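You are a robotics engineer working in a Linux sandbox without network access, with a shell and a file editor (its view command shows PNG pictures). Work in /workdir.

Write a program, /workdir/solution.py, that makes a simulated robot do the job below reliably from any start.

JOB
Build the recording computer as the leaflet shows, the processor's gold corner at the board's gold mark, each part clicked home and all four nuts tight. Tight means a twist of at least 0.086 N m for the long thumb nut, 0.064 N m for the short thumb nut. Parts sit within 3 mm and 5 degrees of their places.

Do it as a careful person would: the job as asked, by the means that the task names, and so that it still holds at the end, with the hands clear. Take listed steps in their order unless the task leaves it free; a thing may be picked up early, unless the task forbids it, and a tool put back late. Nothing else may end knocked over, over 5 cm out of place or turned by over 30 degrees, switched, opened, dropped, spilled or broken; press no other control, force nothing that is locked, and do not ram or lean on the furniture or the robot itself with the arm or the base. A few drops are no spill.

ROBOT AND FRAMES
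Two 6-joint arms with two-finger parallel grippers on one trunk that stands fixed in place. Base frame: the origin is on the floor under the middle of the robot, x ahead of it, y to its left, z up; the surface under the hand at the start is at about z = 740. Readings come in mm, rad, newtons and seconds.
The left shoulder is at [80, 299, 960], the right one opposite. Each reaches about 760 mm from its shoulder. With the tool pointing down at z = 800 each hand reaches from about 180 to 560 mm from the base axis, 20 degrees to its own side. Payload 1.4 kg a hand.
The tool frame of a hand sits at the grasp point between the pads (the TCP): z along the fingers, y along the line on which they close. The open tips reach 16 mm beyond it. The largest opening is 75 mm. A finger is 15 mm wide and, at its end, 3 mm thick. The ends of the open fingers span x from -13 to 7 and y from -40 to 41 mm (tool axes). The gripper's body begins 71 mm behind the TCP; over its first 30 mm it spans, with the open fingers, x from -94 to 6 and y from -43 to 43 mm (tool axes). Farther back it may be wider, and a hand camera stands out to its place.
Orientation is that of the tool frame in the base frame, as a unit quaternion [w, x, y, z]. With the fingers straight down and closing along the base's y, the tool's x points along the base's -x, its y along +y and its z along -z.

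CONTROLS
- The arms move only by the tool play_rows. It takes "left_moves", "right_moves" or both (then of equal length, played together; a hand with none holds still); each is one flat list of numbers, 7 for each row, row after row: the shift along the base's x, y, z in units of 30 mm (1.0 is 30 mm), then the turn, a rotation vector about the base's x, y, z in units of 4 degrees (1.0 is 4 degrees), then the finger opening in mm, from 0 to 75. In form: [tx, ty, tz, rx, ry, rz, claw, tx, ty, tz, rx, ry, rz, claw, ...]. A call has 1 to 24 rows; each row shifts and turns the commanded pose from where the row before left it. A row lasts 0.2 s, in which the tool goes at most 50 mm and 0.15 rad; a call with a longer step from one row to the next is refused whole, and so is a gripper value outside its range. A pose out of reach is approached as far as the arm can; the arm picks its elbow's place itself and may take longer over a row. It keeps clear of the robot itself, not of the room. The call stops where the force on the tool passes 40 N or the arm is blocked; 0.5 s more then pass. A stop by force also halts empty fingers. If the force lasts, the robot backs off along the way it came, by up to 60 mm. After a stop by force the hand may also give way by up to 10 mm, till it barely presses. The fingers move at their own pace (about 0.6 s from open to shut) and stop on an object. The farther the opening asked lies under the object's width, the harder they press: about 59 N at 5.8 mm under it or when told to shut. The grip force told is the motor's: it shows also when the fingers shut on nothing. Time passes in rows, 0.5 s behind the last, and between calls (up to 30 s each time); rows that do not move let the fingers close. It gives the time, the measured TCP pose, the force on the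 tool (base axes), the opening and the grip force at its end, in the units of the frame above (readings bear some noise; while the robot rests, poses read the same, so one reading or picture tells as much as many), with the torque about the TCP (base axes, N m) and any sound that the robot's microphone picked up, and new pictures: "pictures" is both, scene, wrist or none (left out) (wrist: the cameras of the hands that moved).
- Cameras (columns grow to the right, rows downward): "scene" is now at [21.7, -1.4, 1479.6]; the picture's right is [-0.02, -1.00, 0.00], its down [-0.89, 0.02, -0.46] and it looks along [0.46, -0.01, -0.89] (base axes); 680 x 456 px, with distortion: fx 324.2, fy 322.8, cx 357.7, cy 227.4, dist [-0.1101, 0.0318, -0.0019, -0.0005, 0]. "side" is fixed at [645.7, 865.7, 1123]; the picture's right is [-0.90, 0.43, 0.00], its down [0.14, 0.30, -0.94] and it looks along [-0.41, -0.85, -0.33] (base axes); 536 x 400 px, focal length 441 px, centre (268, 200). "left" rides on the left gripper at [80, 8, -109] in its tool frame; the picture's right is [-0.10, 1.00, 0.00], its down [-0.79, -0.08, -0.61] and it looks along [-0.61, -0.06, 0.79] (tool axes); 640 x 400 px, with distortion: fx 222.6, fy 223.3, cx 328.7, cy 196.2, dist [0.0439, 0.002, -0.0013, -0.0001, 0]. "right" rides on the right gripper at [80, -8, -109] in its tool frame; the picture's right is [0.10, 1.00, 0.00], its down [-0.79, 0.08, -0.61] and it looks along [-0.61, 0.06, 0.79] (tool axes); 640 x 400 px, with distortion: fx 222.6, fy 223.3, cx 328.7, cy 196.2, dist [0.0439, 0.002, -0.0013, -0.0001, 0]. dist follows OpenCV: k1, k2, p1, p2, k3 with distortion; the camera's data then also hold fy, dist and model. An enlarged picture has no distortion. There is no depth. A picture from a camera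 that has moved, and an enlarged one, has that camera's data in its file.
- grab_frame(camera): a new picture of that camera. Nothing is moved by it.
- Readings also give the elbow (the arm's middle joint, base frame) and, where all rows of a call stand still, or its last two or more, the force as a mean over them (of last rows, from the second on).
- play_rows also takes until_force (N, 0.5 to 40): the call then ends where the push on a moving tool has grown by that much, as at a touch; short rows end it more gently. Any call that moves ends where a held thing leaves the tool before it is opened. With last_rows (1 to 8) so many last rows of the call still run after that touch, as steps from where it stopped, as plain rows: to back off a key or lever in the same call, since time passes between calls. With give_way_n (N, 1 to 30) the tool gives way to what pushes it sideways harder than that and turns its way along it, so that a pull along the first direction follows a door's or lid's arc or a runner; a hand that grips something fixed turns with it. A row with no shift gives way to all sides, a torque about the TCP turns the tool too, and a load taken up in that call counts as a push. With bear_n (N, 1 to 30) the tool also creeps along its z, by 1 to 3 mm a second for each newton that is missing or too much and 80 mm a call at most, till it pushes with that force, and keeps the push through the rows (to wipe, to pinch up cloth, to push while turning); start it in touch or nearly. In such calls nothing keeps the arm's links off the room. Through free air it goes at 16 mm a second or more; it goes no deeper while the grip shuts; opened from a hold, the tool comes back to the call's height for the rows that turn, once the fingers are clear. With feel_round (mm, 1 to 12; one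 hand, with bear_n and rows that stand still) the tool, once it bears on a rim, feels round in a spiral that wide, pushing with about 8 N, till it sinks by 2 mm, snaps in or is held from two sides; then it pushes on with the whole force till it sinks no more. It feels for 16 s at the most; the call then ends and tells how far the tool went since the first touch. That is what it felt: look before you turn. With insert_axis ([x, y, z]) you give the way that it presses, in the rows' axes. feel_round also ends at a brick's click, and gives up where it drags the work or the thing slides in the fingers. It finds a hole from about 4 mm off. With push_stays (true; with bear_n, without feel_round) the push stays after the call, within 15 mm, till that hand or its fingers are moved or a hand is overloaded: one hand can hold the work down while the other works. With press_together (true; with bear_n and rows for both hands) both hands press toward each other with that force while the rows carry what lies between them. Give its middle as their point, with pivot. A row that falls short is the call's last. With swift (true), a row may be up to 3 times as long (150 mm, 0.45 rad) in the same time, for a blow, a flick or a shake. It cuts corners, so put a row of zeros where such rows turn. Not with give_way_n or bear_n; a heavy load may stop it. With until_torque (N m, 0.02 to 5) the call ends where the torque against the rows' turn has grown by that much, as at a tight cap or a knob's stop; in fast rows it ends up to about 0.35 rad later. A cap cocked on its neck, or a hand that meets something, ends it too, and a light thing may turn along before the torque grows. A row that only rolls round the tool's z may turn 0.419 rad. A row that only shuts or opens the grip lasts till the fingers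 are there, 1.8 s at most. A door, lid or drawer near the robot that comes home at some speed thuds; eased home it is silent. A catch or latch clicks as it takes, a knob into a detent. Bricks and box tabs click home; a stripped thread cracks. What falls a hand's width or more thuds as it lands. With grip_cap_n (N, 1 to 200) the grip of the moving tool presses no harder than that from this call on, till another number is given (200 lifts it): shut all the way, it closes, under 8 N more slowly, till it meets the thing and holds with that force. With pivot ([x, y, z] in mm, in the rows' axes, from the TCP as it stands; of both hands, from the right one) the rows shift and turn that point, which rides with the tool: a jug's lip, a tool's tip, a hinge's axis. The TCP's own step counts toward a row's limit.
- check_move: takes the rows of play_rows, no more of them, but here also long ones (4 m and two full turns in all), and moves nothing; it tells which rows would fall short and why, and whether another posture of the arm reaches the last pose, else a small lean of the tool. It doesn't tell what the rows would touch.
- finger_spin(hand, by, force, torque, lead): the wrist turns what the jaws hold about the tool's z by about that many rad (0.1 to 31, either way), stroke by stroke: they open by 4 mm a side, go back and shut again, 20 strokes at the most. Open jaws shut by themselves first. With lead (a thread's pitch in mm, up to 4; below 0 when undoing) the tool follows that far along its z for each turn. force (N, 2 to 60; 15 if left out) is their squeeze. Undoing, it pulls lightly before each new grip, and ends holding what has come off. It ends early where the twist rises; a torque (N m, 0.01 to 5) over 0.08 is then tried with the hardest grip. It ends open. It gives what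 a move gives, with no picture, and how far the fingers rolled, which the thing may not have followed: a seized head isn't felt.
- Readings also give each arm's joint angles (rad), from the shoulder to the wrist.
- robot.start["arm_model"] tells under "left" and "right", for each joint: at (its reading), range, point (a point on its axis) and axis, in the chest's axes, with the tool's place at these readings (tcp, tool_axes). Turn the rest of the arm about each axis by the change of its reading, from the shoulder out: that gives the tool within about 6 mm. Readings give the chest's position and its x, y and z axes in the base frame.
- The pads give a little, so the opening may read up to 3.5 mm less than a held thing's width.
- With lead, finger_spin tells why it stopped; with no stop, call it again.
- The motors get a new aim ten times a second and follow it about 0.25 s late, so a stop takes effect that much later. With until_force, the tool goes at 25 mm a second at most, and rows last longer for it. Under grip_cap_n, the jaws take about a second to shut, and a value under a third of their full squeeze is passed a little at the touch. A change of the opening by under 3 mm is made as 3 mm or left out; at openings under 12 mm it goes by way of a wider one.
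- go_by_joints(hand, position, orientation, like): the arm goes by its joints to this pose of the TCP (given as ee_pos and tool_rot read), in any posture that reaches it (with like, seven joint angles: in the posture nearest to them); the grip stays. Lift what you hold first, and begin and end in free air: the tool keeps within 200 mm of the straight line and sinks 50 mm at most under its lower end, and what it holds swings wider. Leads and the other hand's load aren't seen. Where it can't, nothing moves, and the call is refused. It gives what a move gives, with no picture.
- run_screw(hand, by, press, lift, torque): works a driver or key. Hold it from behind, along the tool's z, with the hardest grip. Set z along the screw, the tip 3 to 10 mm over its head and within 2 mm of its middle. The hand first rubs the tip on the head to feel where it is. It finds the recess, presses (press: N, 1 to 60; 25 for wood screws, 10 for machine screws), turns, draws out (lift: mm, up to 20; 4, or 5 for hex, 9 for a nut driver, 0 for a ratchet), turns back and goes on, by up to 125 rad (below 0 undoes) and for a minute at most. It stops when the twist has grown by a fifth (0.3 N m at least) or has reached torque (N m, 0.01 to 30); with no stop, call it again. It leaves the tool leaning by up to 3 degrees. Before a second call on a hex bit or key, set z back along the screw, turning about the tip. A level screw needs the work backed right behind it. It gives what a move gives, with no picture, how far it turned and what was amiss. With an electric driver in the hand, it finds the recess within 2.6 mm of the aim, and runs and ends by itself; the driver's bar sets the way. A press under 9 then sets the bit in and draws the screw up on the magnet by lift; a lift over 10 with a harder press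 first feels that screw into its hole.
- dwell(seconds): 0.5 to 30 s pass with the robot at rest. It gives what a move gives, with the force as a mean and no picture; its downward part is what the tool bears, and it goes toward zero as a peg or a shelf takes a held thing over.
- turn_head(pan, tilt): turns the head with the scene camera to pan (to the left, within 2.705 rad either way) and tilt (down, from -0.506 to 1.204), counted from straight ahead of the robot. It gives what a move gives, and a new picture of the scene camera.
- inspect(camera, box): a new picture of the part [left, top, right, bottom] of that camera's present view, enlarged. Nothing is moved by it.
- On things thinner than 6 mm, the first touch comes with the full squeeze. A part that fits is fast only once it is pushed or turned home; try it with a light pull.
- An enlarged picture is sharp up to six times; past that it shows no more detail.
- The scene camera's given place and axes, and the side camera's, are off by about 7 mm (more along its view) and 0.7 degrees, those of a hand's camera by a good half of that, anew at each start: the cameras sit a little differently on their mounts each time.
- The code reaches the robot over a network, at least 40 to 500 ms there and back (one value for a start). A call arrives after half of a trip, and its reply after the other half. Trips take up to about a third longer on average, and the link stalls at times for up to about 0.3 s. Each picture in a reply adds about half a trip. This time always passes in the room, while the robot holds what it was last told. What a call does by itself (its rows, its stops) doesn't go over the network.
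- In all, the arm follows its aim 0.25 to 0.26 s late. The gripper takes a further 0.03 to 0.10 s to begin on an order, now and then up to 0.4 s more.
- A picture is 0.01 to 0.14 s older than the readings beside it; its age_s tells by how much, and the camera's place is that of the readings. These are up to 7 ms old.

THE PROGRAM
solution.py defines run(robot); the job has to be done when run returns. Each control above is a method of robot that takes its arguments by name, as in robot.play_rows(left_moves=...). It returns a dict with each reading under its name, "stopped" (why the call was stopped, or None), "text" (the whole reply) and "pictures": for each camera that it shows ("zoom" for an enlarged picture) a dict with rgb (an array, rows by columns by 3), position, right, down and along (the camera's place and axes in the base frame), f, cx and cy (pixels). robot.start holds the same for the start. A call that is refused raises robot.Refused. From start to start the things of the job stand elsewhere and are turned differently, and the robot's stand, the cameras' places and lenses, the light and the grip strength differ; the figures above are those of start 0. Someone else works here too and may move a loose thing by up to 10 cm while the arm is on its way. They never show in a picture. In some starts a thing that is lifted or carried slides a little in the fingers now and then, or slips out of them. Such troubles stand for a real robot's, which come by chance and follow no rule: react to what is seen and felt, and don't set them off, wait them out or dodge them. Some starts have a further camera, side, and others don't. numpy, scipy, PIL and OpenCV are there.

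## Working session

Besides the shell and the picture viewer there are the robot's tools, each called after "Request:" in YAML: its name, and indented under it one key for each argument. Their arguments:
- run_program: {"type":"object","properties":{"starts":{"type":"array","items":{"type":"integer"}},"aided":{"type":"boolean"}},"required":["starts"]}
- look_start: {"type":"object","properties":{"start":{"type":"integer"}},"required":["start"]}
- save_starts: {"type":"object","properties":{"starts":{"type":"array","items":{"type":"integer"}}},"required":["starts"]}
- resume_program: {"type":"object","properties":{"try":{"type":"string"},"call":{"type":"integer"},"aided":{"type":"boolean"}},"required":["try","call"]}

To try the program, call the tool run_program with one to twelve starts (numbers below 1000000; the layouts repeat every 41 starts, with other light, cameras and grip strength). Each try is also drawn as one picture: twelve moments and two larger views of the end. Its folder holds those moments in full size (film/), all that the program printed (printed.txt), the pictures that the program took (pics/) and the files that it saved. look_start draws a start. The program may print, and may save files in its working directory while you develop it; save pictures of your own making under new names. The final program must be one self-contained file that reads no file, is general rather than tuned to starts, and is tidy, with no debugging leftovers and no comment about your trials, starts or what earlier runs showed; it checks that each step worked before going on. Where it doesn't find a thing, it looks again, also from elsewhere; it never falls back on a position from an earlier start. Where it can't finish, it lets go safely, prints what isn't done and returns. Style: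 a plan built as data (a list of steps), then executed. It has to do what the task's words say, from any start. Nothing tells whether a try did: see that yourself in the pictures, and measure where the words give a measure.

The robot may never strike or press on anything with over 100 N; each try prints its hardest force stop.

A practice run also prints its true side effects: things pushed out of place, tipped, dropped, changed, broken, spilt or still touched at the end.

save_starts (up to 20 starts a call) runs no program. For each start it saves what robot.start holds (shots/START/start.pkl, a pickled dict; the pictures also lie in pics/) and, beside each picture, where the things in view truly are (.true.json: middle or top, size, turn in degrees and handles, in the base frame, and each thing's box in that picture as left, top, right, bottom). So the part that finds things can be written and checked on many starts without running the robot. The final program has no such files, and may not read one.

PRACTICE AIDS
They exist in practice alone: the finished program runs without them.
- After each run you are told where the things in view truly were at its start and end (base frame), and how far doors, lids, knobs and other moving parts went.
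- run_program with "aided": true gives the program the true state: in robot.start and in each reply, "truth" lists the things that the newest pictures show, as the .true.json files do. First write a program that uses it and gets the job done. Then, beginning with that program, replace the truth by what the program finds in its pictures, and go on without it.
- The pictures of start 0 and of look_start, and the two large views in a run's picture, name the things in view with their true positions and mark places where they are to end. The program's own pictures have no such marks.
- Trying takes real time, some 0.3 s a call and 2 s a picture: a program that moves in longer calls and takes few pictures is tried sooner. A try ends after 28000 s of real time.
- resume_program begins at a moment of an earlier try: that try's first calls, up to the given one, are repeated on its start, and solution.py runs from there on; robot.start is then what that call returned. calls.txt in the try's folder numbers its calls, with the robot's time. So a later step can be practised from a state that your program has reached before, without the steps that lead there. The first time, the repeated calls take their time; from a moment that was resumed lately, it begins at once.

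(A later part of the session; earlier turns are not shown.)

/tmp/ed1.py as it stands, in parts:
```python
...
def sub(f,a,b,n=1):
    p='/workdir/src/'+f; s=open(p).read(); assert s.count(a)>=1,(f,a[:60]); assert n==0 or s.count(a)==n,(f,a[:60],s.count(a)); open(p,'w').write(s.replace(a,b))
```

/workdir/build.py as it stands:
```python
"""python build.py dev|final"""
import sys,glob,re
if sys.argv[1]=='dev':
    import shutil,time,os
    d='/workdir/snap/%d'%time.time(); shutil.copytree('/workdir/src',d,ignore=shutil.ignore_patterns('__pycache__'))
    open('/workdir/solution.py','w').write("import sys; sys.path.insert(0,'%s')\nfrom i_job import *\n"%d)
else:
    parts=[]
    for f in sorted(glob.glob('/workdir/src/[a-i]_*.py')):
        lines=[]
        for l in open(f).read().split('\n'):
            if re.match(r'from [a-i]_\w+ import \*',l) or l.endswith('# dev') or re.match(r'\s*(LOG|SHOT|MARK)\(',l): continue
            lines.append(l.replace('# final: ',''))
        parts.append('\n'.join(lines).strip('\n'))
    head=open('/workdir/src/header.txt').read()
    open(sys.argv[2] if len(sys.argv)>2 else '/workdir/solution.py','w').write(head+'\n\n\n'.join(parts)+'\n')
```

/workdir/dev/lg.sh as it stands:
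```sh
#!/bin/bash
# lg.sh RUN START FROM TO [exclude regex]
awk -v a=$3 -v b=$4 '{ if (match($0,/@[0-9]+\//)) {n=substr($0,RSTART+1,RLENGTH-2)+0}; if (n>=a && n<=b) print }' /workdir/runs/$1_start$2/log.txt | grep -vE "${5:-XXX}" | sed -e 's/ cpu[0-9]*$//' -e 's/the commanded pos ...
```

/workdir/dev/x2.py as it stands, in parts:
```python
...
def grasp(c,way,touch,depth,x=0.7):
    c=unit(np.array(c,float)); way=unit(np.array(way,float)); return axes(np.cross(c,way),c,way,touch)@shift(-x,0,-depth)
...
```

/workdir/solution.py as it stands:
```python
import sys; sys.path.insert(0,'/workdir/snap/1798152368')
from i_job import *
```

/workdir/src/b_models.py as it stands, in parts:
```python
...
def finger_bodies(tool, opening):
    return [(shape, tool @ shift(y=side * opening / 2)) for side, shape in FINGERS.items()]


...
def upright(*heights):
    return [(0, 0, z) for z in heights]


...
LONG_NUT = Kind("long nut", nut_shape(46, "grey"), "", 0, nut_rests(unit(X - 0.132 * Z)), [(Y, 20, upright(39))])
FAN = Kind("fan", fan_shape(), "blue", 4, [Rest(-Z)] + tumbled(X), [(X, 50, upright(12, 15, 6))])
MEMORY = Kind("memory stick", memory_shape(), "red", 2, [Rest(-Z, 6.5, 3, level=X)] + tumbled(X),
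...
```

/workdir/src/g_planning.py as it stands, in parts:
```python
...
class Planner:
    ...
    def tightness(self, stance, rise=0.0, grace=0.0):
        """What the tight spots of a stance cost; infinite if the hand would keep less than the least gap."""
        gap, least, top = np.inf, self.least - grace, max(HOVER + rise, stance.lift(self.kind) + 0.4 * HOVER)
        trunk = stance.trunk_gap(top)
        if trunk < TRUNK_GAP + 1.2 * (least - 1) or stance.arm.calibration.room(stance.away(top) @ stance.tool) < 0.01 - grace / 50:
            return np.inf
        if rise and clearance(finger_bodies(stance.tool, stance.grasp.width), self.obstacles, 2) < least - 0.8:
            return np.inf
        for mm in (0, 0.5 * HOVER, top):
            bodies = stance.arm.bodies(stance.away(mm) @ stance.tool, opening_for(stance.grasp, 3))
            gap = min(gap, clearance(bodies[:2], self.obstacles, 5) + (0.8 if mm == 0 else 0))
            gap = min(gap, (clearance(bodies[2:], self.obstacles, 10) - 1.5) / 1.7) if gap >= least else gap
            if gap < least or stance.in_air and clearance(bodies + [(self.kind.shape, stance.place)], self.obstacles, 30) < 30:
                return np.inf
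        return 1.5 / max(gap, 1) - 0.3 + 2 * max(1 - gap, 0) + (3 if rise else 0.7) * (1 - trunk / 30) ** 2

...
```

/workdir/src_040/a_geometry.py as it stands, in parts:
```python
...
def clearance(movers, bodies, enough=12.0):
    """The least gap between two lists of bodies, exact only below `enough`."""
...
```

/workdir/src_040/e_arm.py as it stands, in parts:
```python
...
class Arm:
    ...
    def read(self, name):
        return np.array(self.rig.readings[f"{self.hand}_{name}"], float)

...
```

```bash
cd /workdir; awk '/===== click in the fan/{f=1} /===== click in memory/{f=0} f' runs/040_start31/log.txt | grep -v "look\|  frame\|views" | cut -c1-150 | sed -n 1,42p; echo; awk '/=====/{f=($0~/memory stick/)} f' runs/040_start34/log.txt | grep -v "look\|  frame\|views" | awk '/route.*3[0-9]/{g=1} g' | cut -c1-150 | sed -n 1,45p
```

```text
===== click in the fan @432/796 cpu110
route 0.7 ['r15', 'r15'] @432/796 cpu115
 travel left 31 [ 215.  560. 1000.] tilt 9 @432/796 cpu116
 travel right 36 [ 546.7 -173.7  793.8] tilt 15 @434/809 cpu117
  sight fan [((0.95), (0.95))] 0.0 [-0.0 0.0 0.1|-0.0 0.4 -0.3]
  sight fan [((0.94), (0.96))] 0.0 [0.1 -0.0 0.0|-0.2 -0.3 0.0]
  approach 17 64 [-6.8 -1.6  1.4] [-0.2 0.2 0.2|0.7 0.2 -0.3]
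 grip right 49.0 50 F [1.9 0.  0.2] [-0.0 -0.0 0.2|0.2 0.7 -0.9] @446/828 cpu118
  hold 0.94 0.94 [0.0 0.0 0.1|-0.1 0.1 -1.8] [0.1 0.1 0.1|0.1 0.0 -2.0]
 travel right 21 [410.9  86.1 869.1] tilt 15 @449/830 cpu120
  hold 0.82 0.82 [0.2 0.2 0.2|0.4 -0.0 -2.3] [0.2 0.3 0.2|0.4 -0.0 -2.4]
  miss 11.57 [-0.4 -0.0 0.4|3.5 -2.3 26.5]
  hold 0.79 0.79 [0.2 0.1 0.2|0.1 0.1 -2.1] [0.2 0.2 0.2|0.2 0.0 -2.1]
  miss 1.13 [0.1 0.1 0.1|0.8 -0.6 -0.7]
 lower h 3.4 F [-4.4 -5.2 -0.1] [ 0.4  0.3 -0.3] [-0.3 0.1 -0.0|-0.5 0.9 3.4] @464/850 cpu123
  press 3 [4.7 4.8 1.2] [-0.2  0.7  0.1] [0.0 -0.2 -0.1|-1.0 0.4 1.6]
  press 6 [4.7 5.4 4.8] [-0.5  0.7 -0.6] [-0.2 -0.1 -0.1|-1.0 0.1 1.3]
  press 9 [ 2.8  2.3 10.8] [0.2 1.4 1.1] [-0.1 -0.2 -0.1|-1.8 0.8 0.0]
  press 12 [ 3.9  4.  13.5] [0.5 1.5 0.8] [-0.2 -0.3 -0.1|-2.0 0.1 -0.8]
  press 16 [-2.1 -3.  14.5] [0.8 0.6 0.1] [-0.5 0.1 -0.2|-2.2 0.1 -1.8]
  press 20 [-1.  -1.6 18.3] [ 0.7 -0.1  0.2] [-0.4 0.2 -0.2|-2.8 -0.9 -2.6]
  press 24 [-1.3 -0.3 22.2] [1.2 0.  0.3] [-1.0 0.4 -0.3|-3.1 -2.3 -4.1]
  press 28 [-0.5 -1.1 26.8] [ 1.4 -0.9  0. ] [-1.2 0.7 -0.3|-4.2 -3.1 -7.7]
 travel right 4 [410.9  86.4 868.9] tilt 15 @475/876 cpu123
  hold 0.87 0.87 [0.0 0.1 0.0|0.1 -0.1 -0.2] [0.0 0.1 0.0|0.1 -0.1 -0.2]
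  miss 10.72 [-0.2 -0.2 0.4|2.2 -0.3 26.0]
  hold 0.80 0.80 [0.0 0.0 0.0|-0.0 -0.0 0.0] [0.0 0.0 0.0|-0.0 -0.0 0.0]
  miss 1.66 [0.2 0.2 -0.1|-1.3 -0.6 -1.6]
 lower h 5.1 F [5.7 5.7 2.4] [-1.3  0.1 -0.4] [0.2 -0.0 -0.1|0.2 -0.6 5.1] @491/892 cpu127
  press 3 [-1.1 -1.5 -0.4] [ 0.8 -0.4 -0.6] [-0.2 0.5 0.0|0.0 -0.2 2.1]
  press 6 [-7.3 -6.2  2.1] [ 0.6 -0.5 -0.3] [-0.4 0.3 0.1|-0.3 -0.4 1.0]
  press 9 [3.2 3.9 9.3] [ 0.1  0.3 -0.5] [-0.1 -0.0 0.1|-0.6 -0.7 0.4]
  press 12 [ 1.6  2.5 13.4] [-0.3 -0.6 -1.2] [-0.3 0.2 0.1|-0.8 -0.8 -0.6]
  press 16 [-4.9 -3.  12.7] [ 0.6 -1.8  0.4] [-0.7 0.5 0.2|-0.7 -0.9 -0.9]
  press 20 [-3.4 -1.6 18.4] [ 1.  -2.   0.3] [-0.7 0.6 0.4|-1.4 -1.4 -2.2]
  press 24 [-1.3  0.9 23.1] [ 1.3 -1.6  0.7] [-1.1 0.6 0.3|-1.7 -3.1 -4.5]
  press 28 [-1.7 -0.9 25.4] [ 1.4 -2.6  0.6] [-1.1 1.0 0.3|-2.7 -4.2 -6.0]
 travel right 3 [410.9  85.7 868.9] tilt 15 @502/918 cpu127
  hold 0.83 0.83 [0.0 0.1 0.0|0.1 -0.1 -0.2] [0.0 0.1 0.0|0.1 -0.1 -0.2]
  miss 10.62 [0.0 0.1 0.3|0.5 0.2 26.5]
  hold 0.76 0.76 [0.0 0.0 0.1|0.0 -0.0 -0.0] [0.0 0.0 0.1|0.0 -0.0 -0.0]
  miss 0.82 [0.0 -0.0 -0.2|0.4 -0.5 -1.0]

route 2.5 ['l30', 'l30'] @632/1191 cpu177
 travel left 38 [543.2 389.  818.4] tilt 30 @632/1191 cpu177
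  sight memory stick [((0.78), (0.79))] 6.5 [-2.1 0.1 0.2|0.4 -1.0 0.1]
  sight memory stick [((0.73), (0.75))] 6.5 [0.1 -0.0 -0.1|-0.0 0.3 0.0]
  approach 23 20.6 [-1.9 -0.5  2.4] [-0.1 0.1 0.1|1.2 0.4 -0.4]
 grip left 5.9 6.6 F [-0.4  0.1  0.7] [-0.0 -0.1 0.1|0.5 0.2 0.9] @648/1223 cpu179
  hold 0.80 0.81 [0.1 -0.5 -0.2|-1.2 -0.1 0.4] [0.1 -0.6 -0.2|-1.3 -0.1 0.4]
 travel left 32 [486.6 -20.9 840. ] tilt 30 @651/1225 cpu182
  hold 0.79 0.79 [-0.3 -0.6 -0.2|-1.2 0.0 0.5] [-0.3 -0.8 -0.2|-1.4 0.0 0.4]
  miss 11.80 [0.4 -0.0 -0.5|0.3 -2.3 28.4]
  hold 0.80 0.79 [-0.3 -0.7 -0.3|-1.3 0.0 0.4] [-0.3 -1.1 -0.3|-1.6 0.0 0.1]
  miss 3.76 [0.2 -0.2 0.6|1.6 2.6 0.6]
  hold 0.79 0.78 [-0.2 -0.8 -0.3|-1.3 -0.1 0.4] [-0.2 -1.2 -0.3|-1.6 -0.1 0.0]
  miss 1.11 [-0.2 -0.0 -0.2|0.3 -0.8 1.1]
 lower h 5.3 F [-1.4  1.6  0.9] [0.  0.5 0. ] [0.2 -0.2 0.2|0.4 0.1 5.3] @678/1260 cpu185
  press 3 [-4.   4.4  4.3] [-0.1 -0.2 -0.5] [-0.0 0.1 0.0|-0.4 -0.5 4.6]
  press 6 [ 1.3 -0.8  7.4] [0.4 0.  0.3] [-0.1 0.1 -0.1|-0.7 -0.7 3.9]
  press 9 [-2.   2.   9.9] [ 0.6 -0.2  0.3] [-0.2 -0.1 -0.1|-0.8 -0.2 1.4]
  press 12 [ 4.4 -2.7 12.4] [ 0.8  2.9 -0.9] [-0.5 0.0 -0.2|-1.8 -0.2 0.2]
  press 16 [-3.4  1.5 16.8] [-0.9 -5.1  0.5] [0.1 0.6 -0.0|-1.5 1.3 -2.4]
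  press 20 [ 0.7 -1.1 21.9] [1.4 2.1 0.5] [-0.0 0.5 -0.1|-3.6 3.1 -5.2]
  press 24 [ 1.8 -1.5 24.3] [0.7 2.1 0.4] [0.4 0.8 -0.0|-3.7 3.6 -5.9]
  press 28 [ 1.1 -0.9 24.9] [0.5 0.1 0.2] [0.6 0.9 0.0|-4.9 5.1 -11.7]
 travel left 2 [486.6 -20.7 839.9] tilt 29 @689/1287 cpu186
  hold 0.71 0.75 [-0.1 1.2 -0.1|-0.4 0.0 -0.8] [0.0 2.3 0.0|0.5 -0.0 -0.9]
  miss 10.26 [0.7 1.0 -0.1|1.4 0.2 23.8]
  hold 0.73 0.76 [-0.1 1.1 -0.0|-0.5 0.1 -1.0] [-0.1 2.1 0.0|0.4 0.1 -1.0]
  miss 1.05 [0.4 0.1 -0.2|0.5 0.6 -1.1]
 lower h 6.2 F [-1.1  1.6  1.3] [-0.1  0.5 -0.8] [-0.4 -0.4 0.2|-0.3 0.1 6.2] @703/1301 cpu188
  press 3 [ 3.7 -2.3  1.9] [ 0.8  1.6 -0.1] [-0.2 0.6 0.0|-3.3 0.5 3.8]
  press 6 [-2.5  2.8  6.3] [ 0.5 -0.7  0.7] [-0.5 -0.1 0.3|0.9 0.6 2.3]
  press 9 [ 3.2 -3.   6.2] [ 0.5 -0.2 -0.4] [-0.4 -0.0 0.3|0.4 0.8 1.8]
  press 12 [ 2.2 -2.7 11.4] [ 0.5 -0.3  0.2] [-0.2 -0.0 0.4|0.2 1.7 -0.4]
  press 16 [-3.2  2.5 14.9] [-0.6 -4.   0.3] [-0.5 0.2 0.3|-1.6 1.8 -1.9]
  press 20 [ 0.4 -1.4 19.7] [ 0.6 -0.3 -0.2] [-0.2 0.2 0.4|-2.7 3.8 -4.8]
  press 24 [ 1.7 -1.5 22.8] [0.6 1.7 0.1] [-0.0 0.5 0.3|-4.1 3.2 -5.6]
  press 28 [ 2.5 -1.5 26.2] [0.8 1.6 0.7] [0.1 0.6 0.3|-5.6 4.5 -10.4]
 travel left 4 [485.9 -21.3 838.7] tilt 30 @714/1328 cpu189
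  hold 0.60 0.76 [-0.1 0.3 -0.1|-1.0 -0.1 -0.6] [0.1 2.8 0.1|1.2 -0.0 -1.5] SLIP
  miss 12.81 [0.4 2.7 -0.2|0.6 1.7 28.1]
  hold 0.74 0.75 [-0.1 -0.0 0.1|-0.0 0.1 -0.1] [-0.1 -0.0 0.1|-0.0 0.2 -0.1]
  miss 1.51 [0.1 -0.2 -0.2|-0.7 -0.9 -0.7]
 lower h 6.1 F [-2.3  2.1  3. ] [ 0.1 -1.   0. ] [-0.5 -0.6 0.0|2.5 -1.7 6.1] @730/1345 cpu191
  press 3 [-4.4  3.5 -0.1] [-0.1 -0.7  0.5] [-0.5 0.8 0.1|-1.5 -1.6 1.1]
  press 6 [-1.8  1.2  1.9] [-0.4 -1.8  0.1] [-0.9 0.5 0.2|1.3 -2.9 -0.8]
```

```bash
cd /workdir; cat > /tmp/e4.py <<'E'
exec(open('/tmp/ed1.py').read())
sub('g_planning.py','''        if rise and clearance(finger_bodies(stance.tool, stance.grasp.width), self.obstacles, 2) < least - 0.8:
            return np.inf
''','''        if rise:
            gap = clearance(finger_bodies(stance.tool, stance.grasp.width), self.obstacles, 5) + 0.5
''')
sub('b_models.py','[(X, 50, upright(12, 15, 6))]','[(X, 50, upright(15, 12, 6))]')
E
python /tmp/e4.py; cd dev; (DX=36 timeout 560 python t_plan.py "[3,12,25]" pro,fan,dri > /tmp/xb.txt 2>&1 &); DX=36 timeout 560 python t_plan.py "[31,37,0,14]" pro,fan,dri; cat /tmp/xb.txt | tail -5
```

```text
31 [397.  89.] -92 34s pro R30 R30 (2.6) | fan R30 R30 (0.9) 6s | dri R0 R0 (3.0) 13s | dri R15 R15 (3.2) 10s
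37 [399. 130.] -99 45s pro NONE (inf 0/28) | fan R30 R30 (0.9) 5s | dri R15 Ra47 La65 La42 Ra41 R15 (8.2) 23s | dri R60 Ra61 La54 L45 (7.4) 12s
0 [419.  60.] -89 27s pro R30 R30 L0 L0 (3.8) 6s | fan R30 R30 (0.9) | dri R1 R0 (3.2) 9s | dri R0 R0 (0.1) 8s
14 [545. 174.] -79 28s pro NONE (inf 2/8) 17s | fan R0 R0 L30 L30 (2.8) | dri R75 Ra74 La54 L45 (6.7) | dri R45 R45 (1.7)
    b=bench(s); b.frame.pose=shift(float(os.environ.get('DX',0)))@b.frame.pose; done=[]; out=[]; t00=time.time()
  File "/workdir/dev/t_plan.py", line 11, in bench
    b=Bench(Rig(Fake()),[]); b.things=[Thing(K[n],T,K[n].rests[i]) for n,T,i in pickle.load(open('/workdir/dev/found%d.pkl'%s,'rb'))]; b.frame=b.things[0]; b.rim=ConvexHull(np.vstack([t.middle[None] for t in b.things if t.kind is not BRINK]+[apply(b.frame.pose,FRAME.shape.corners[0]*.9)])[:,:2]).equations; return b
                                                                                            ~~~~^^^^^^^^^^^^^^^^^^^^^^^^^^^^^^^^^^^
FileNotFoundError: [Errno 2] No such file or directory: '/workdir/dev/found25.pkl'
```

```bash
cd /workdir/dev; cat /tmp/xb.txt | head -3; (timeout 560 python t_plan.py "[3,12,23,27,28,32,13]" pro > /tmp/xb.txt 2>&1 &); timeout 560 python t_plan.py "[37,14,0,18,34,38,40]" pro; sleep 5; cat /tmp/xb.txt | tail -7; grep -A1 "===== seat the proc" ../runs/040_start37/log.txt
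```

```text
3 [363. 136.] -4 31s pro R0 R0 L0 L0 (2.6) 7s | fan R30 R30 (0.9) 6s | sho ? | dri R60 R60 (3.0) 10s | dri R60 R60 (3.0) 7s
12 [348. 100.] -99 32s pro R15 R15 (1.7) 5s | fan R15 R15 (0.2) 7s | sho ? | dri R0 R0 (3.2) 11s | dri R15 R15 (0.2) 9s
Traceback (most recent call last):
37 [363. 130.] -99 5s pro NONE (inf 0/32)
14 [509. 174.] -79 17s pro NONE (inf 2/14) 17s
0 [383.  60.] -89 5s pro R15 R15 (1.8)
18 [525.  38.] 167 4s pro R0 R0 L15 L15 (4.0)
34 [464.  87.] -97 5s pro R0 R0 L45 L45 (6.4)
38 [438.  50.] -90 3s pro R30 R30 (2.6)
40 [348.  -4.] -99 5s pro R15 R15 (1.7)
3 [327. 136.] -4 6s pro R15 R15 (0.8) 6s | sho ?
12 [312. 100.] -99 6s pro R15 R15 (1.7) 6s | sho ?
23 [321.  55.] 2 6s pro R0 R0 R0 R0 (2.6) 6s | lon ?
27 [370.  20.] -2 5s pro R15 R15 (1.7) | sho ? | sho ?
28 [315.  46.] -96 5s pro NONE (inf 0/33) | sho ?
32 [313. 122.] -89 6s pro R0 R0 R15 R15 (3.2) 6s | sho ? | sho ?
13 [448.  -1.] -81 5s pro R15 R15 L15 L15 (3.2) 5s
===== seat the processor @56/87 cpu69
route 17.0 ['r15', 'r15', 'r15', 'r15'] @56/87 cpu75
```

```bash
cd /workdir/dev; grep -n "Planner(" t_plan.py | cut -c1-220; sed -i 's/Planner(b,\([a-z]*\),\([^)]*\)step.rise)/Planner(b,\1,\2step.rise,least=float(os.environ.get("LEAST",1)))/' t_plan.py; grep -c LEAST t_plan.py; LEAST=-2 timeout 560 python t_plan.py "[37,14,28]" pro; grep -H -A1 "===== seat the proc" ../runs/0*_start14/log.txt ../runs/0*_start28/log.txt| grep route
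```

```text
20:        t0=time.time(); p=Planner(b,t,b.frame.pose@seat,rise); cost,r=p.route()
22:        if kind.folds==0: k=Planner(b,t,t.pose,0).stroke(); out[-1]+=' tw '+('%s/%.0f'%(desc([k[0]]),np.degrees(k[1])) if k else 'NONE')
0
37 [363. 130.] -99 5s pro NONE (inf 0/32)
14 [509. 174.] -79 16s pro NONE (inf 2/14) 16s
28 [315.  46.] -96 4s pro NONE (inf 0/33) | sho ?
../runs/035_start14/log.txt-route 5.1 ['r45', 'r45', 'l0', 'l0'] @56/71 cpu25
../runs/039_start28/log.txt-route inf @87/245 cpu143
```

```bash
cd /workdir/dev; sed -i 's/p=Planner(b,t,b.frame.pose@seat,rise)/p=Planner(b,t,b.frame.pose@seat,rise,least=float(os.environ.get("LEAST",1)))/' t_plan.py; LEAST=-2 timeout 560 python t_plan.py "[37,14,28]" pro; W=150 ./lg.sh 039 28 87 130 "look" | head -20
```

```text
37 [363. 130.] -99 7s pro R30 R30 (3.7) 7s
14 [509. 174.] -79 5s pro R45 R45 L0 L0 (7.2)
28 [315.  46.] -96 6s pro NONE (inf 0/120) 6s | sho ?
===== seat the processor @87/245
route inf @87/245
 travel left 38 [ 215. 560. 1000.] tilt 9 @87/245
 travel right 27 [ 197.4 -314.9 944.1] tilt 0 @89/263
 sight processor [((0.15), (0.3))] 26 [-0.0 -0.0 -3.2|-18.1 6.3 0.0]
 stray processor [(0.29), (0.17), (0.21), (0.17), (0.23), (0.21)] ((0.33), array([ 150.5, -331. , 784.8]), array([ 0.8, -0.6, -0.3]), (17.117594028200
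 seek processor
TROUBLE Astray the processor is not as it was seen @94/270
 travel right 26 [ 215. -560. 1000.] tilt 9 @94/270
 brink 0.00 212.0
 stray processor [(0.31), (0.29), (0.28), (0.31), (0.29), (0.29)] ((0.31), array([ 150.1, -527.9, 769.1]), array([-0., -0., -1.]), 26)
survey [('sound card', (0.56)), ('drive', (0.59)), ('memory rack', (0.47)), ('card rack', (0.37)), ('pin board', (0.27))] missing ['short nut'] @119/3
route 0.4 ['r0', 'r0'] @119/307
 travel right 27 [ 487.9 -259.8 815.6] tilt 0 @119/307
 sight processor [((0.8), (0.8))] 26 [-0.0 -0.3 -0.4|-0.0 0.2 -0.0]
 sight processor [((0.85), (0.86))] 26 [-0.0 -0.1 0.1|-0.1 -0.4 -0.1]
 approach 12 54 [-0.9 0.1 1.3] [0.3 0.2 -0.1|-1.0 -0.3 1.4]
```

```bash
cd /workdir/dev; ls -d ../runs/03[5-9]_start* | sed 's/.*runs.//' | tr '\n' ' '; (O=b timeout 570 python t_survey.py 039:28 039:25 039:3 039:22 039:24 > /tmp/xb.txt 2>&1 &) ; timeout 570 python t_survey.py 039:20 039:21 039:26 039:29 039:30; sleep 20; cat /tmp/xb.txt
```

```text
035_start10 035_start11 035_start12 035_start13 035_start14 035_start15 035_start16 035_start17 035_start18 035_start19 035_start8 035_start9 036_start19 037_start0 039_start2 039_start20 039_start21 039_start22 039_start23 039_start24 039_start25 039_start26 039_start27 039_start28 039_start29 039_start3 20 22s [] leaflet 0.00 yaw2, drive 0.74 yaw-84/-84.0, drive 0.67 yaw-84/-84.0, long nut 0.78, long nut 0.82
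21 33s [] leaflet 0.00 yaw-5, drive 0.68 yaw-89/-90.0, drive 0.61 yaw-90/-90.0, long nut 0.79, long nut 0.80
26 22s [] leaflet 0.00 yaw-6, drive 0.77 yaw-92/-92.0, drive 0.74 yaw-92/-92.0, long nut 0.81, long nut 0.77
29 37s ['short nut'] leaflet 0.00 yaw1, drive 0.71 yaw-90/-90.0, drive 0.61 yaw-90/-90.0, long nut 0.85, long nut 0.75
28 53s ['short nut'] leaflet 0.00 yaw-7, drive 0.71 yaw-108/-108.0 edge, drive 0.60 yaw-108/-108.0, long nut 0.79, long nut 0.72
25 39s [] leaflet 0.00 yaw1, drive 0.71 yaw74/-106.0 edge, drive 0.54 yaw-105/-106.0 edge, long nut 0.81, long nut 0.82
numpy/_core/fromnumeric.py:3860: RuntimeWarning: Mean of empty slice.
  return _methods._mean(a, axis=axis, dtype=dtype,
numpy/_core/_methods.py:144: RuntimeWarning: invalid value encountered in scalar divide
  ret = ret.dtype.type(ret / rcount)
Traceback (most recent call last):
  File "/workdir/dev/t_survey.py", line 37, in <module>
    run,s=a.split(':'); d='/workdir/runs/%s_start%s'%(run,s); t0=time.time(); b,M=bench_of(d); tr=truth(d); out=[]
                                                                                  ~~~~~~~~^^^
  File "/workdir/dev/t_survey.py", line 30, in bench_of
    t=tiles(d); M=mosaic(t); M.screens=parked(); r=R(); P=t[0].pose
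                  ~~~~~~^^^
  File "/workdir/src/c_vision.py", line 110, in mosaic
    low = spans.min((0, 1))
numpy.exceptions.AxisError: axis 1 is out of bounds for array of dimension 1
```

```bash
cd /workdir; sleep 45; cat /tmp/xb.txt | tail -4; pgrep -f t_survey; python build.py final /tmp/final.py && python -c "
import ast;ast.parse(open('/tmp/final.py').read())"; python build.py dev; rm -rf src_041; cp -r src src_041
```

```text
28 53s ['short nut'] leaflet 0.00 yaw-7, drive 0.71 yaw-108/-108.0 edge, drive 0.60 yaw-108/-108.0, long nut 0.79, long nut 0.72
25 39s [] leaflet 0.00 yaw1, drive 0.71 yaw74/-106.0 edge, drive 0.54 yaw-105/-106.0 edge, long nut 0.81, long nut 0.82
3 55s ['short nut'] leaflet 0.00 yaw-1, drive 0.50 yaw-121/-120.0 edge, drive 0.49 yaw-121/-120.0 edge, long nut 0.77, long nut 0.77
22 18s [] leaflet 0.00 yaw-2, drive 0.73 yaw-80/-80.0, drive 0.70 yaw-80/-80.0, long nut 0.77, long nut 0.76, card rack 0.52
14421
14423
```

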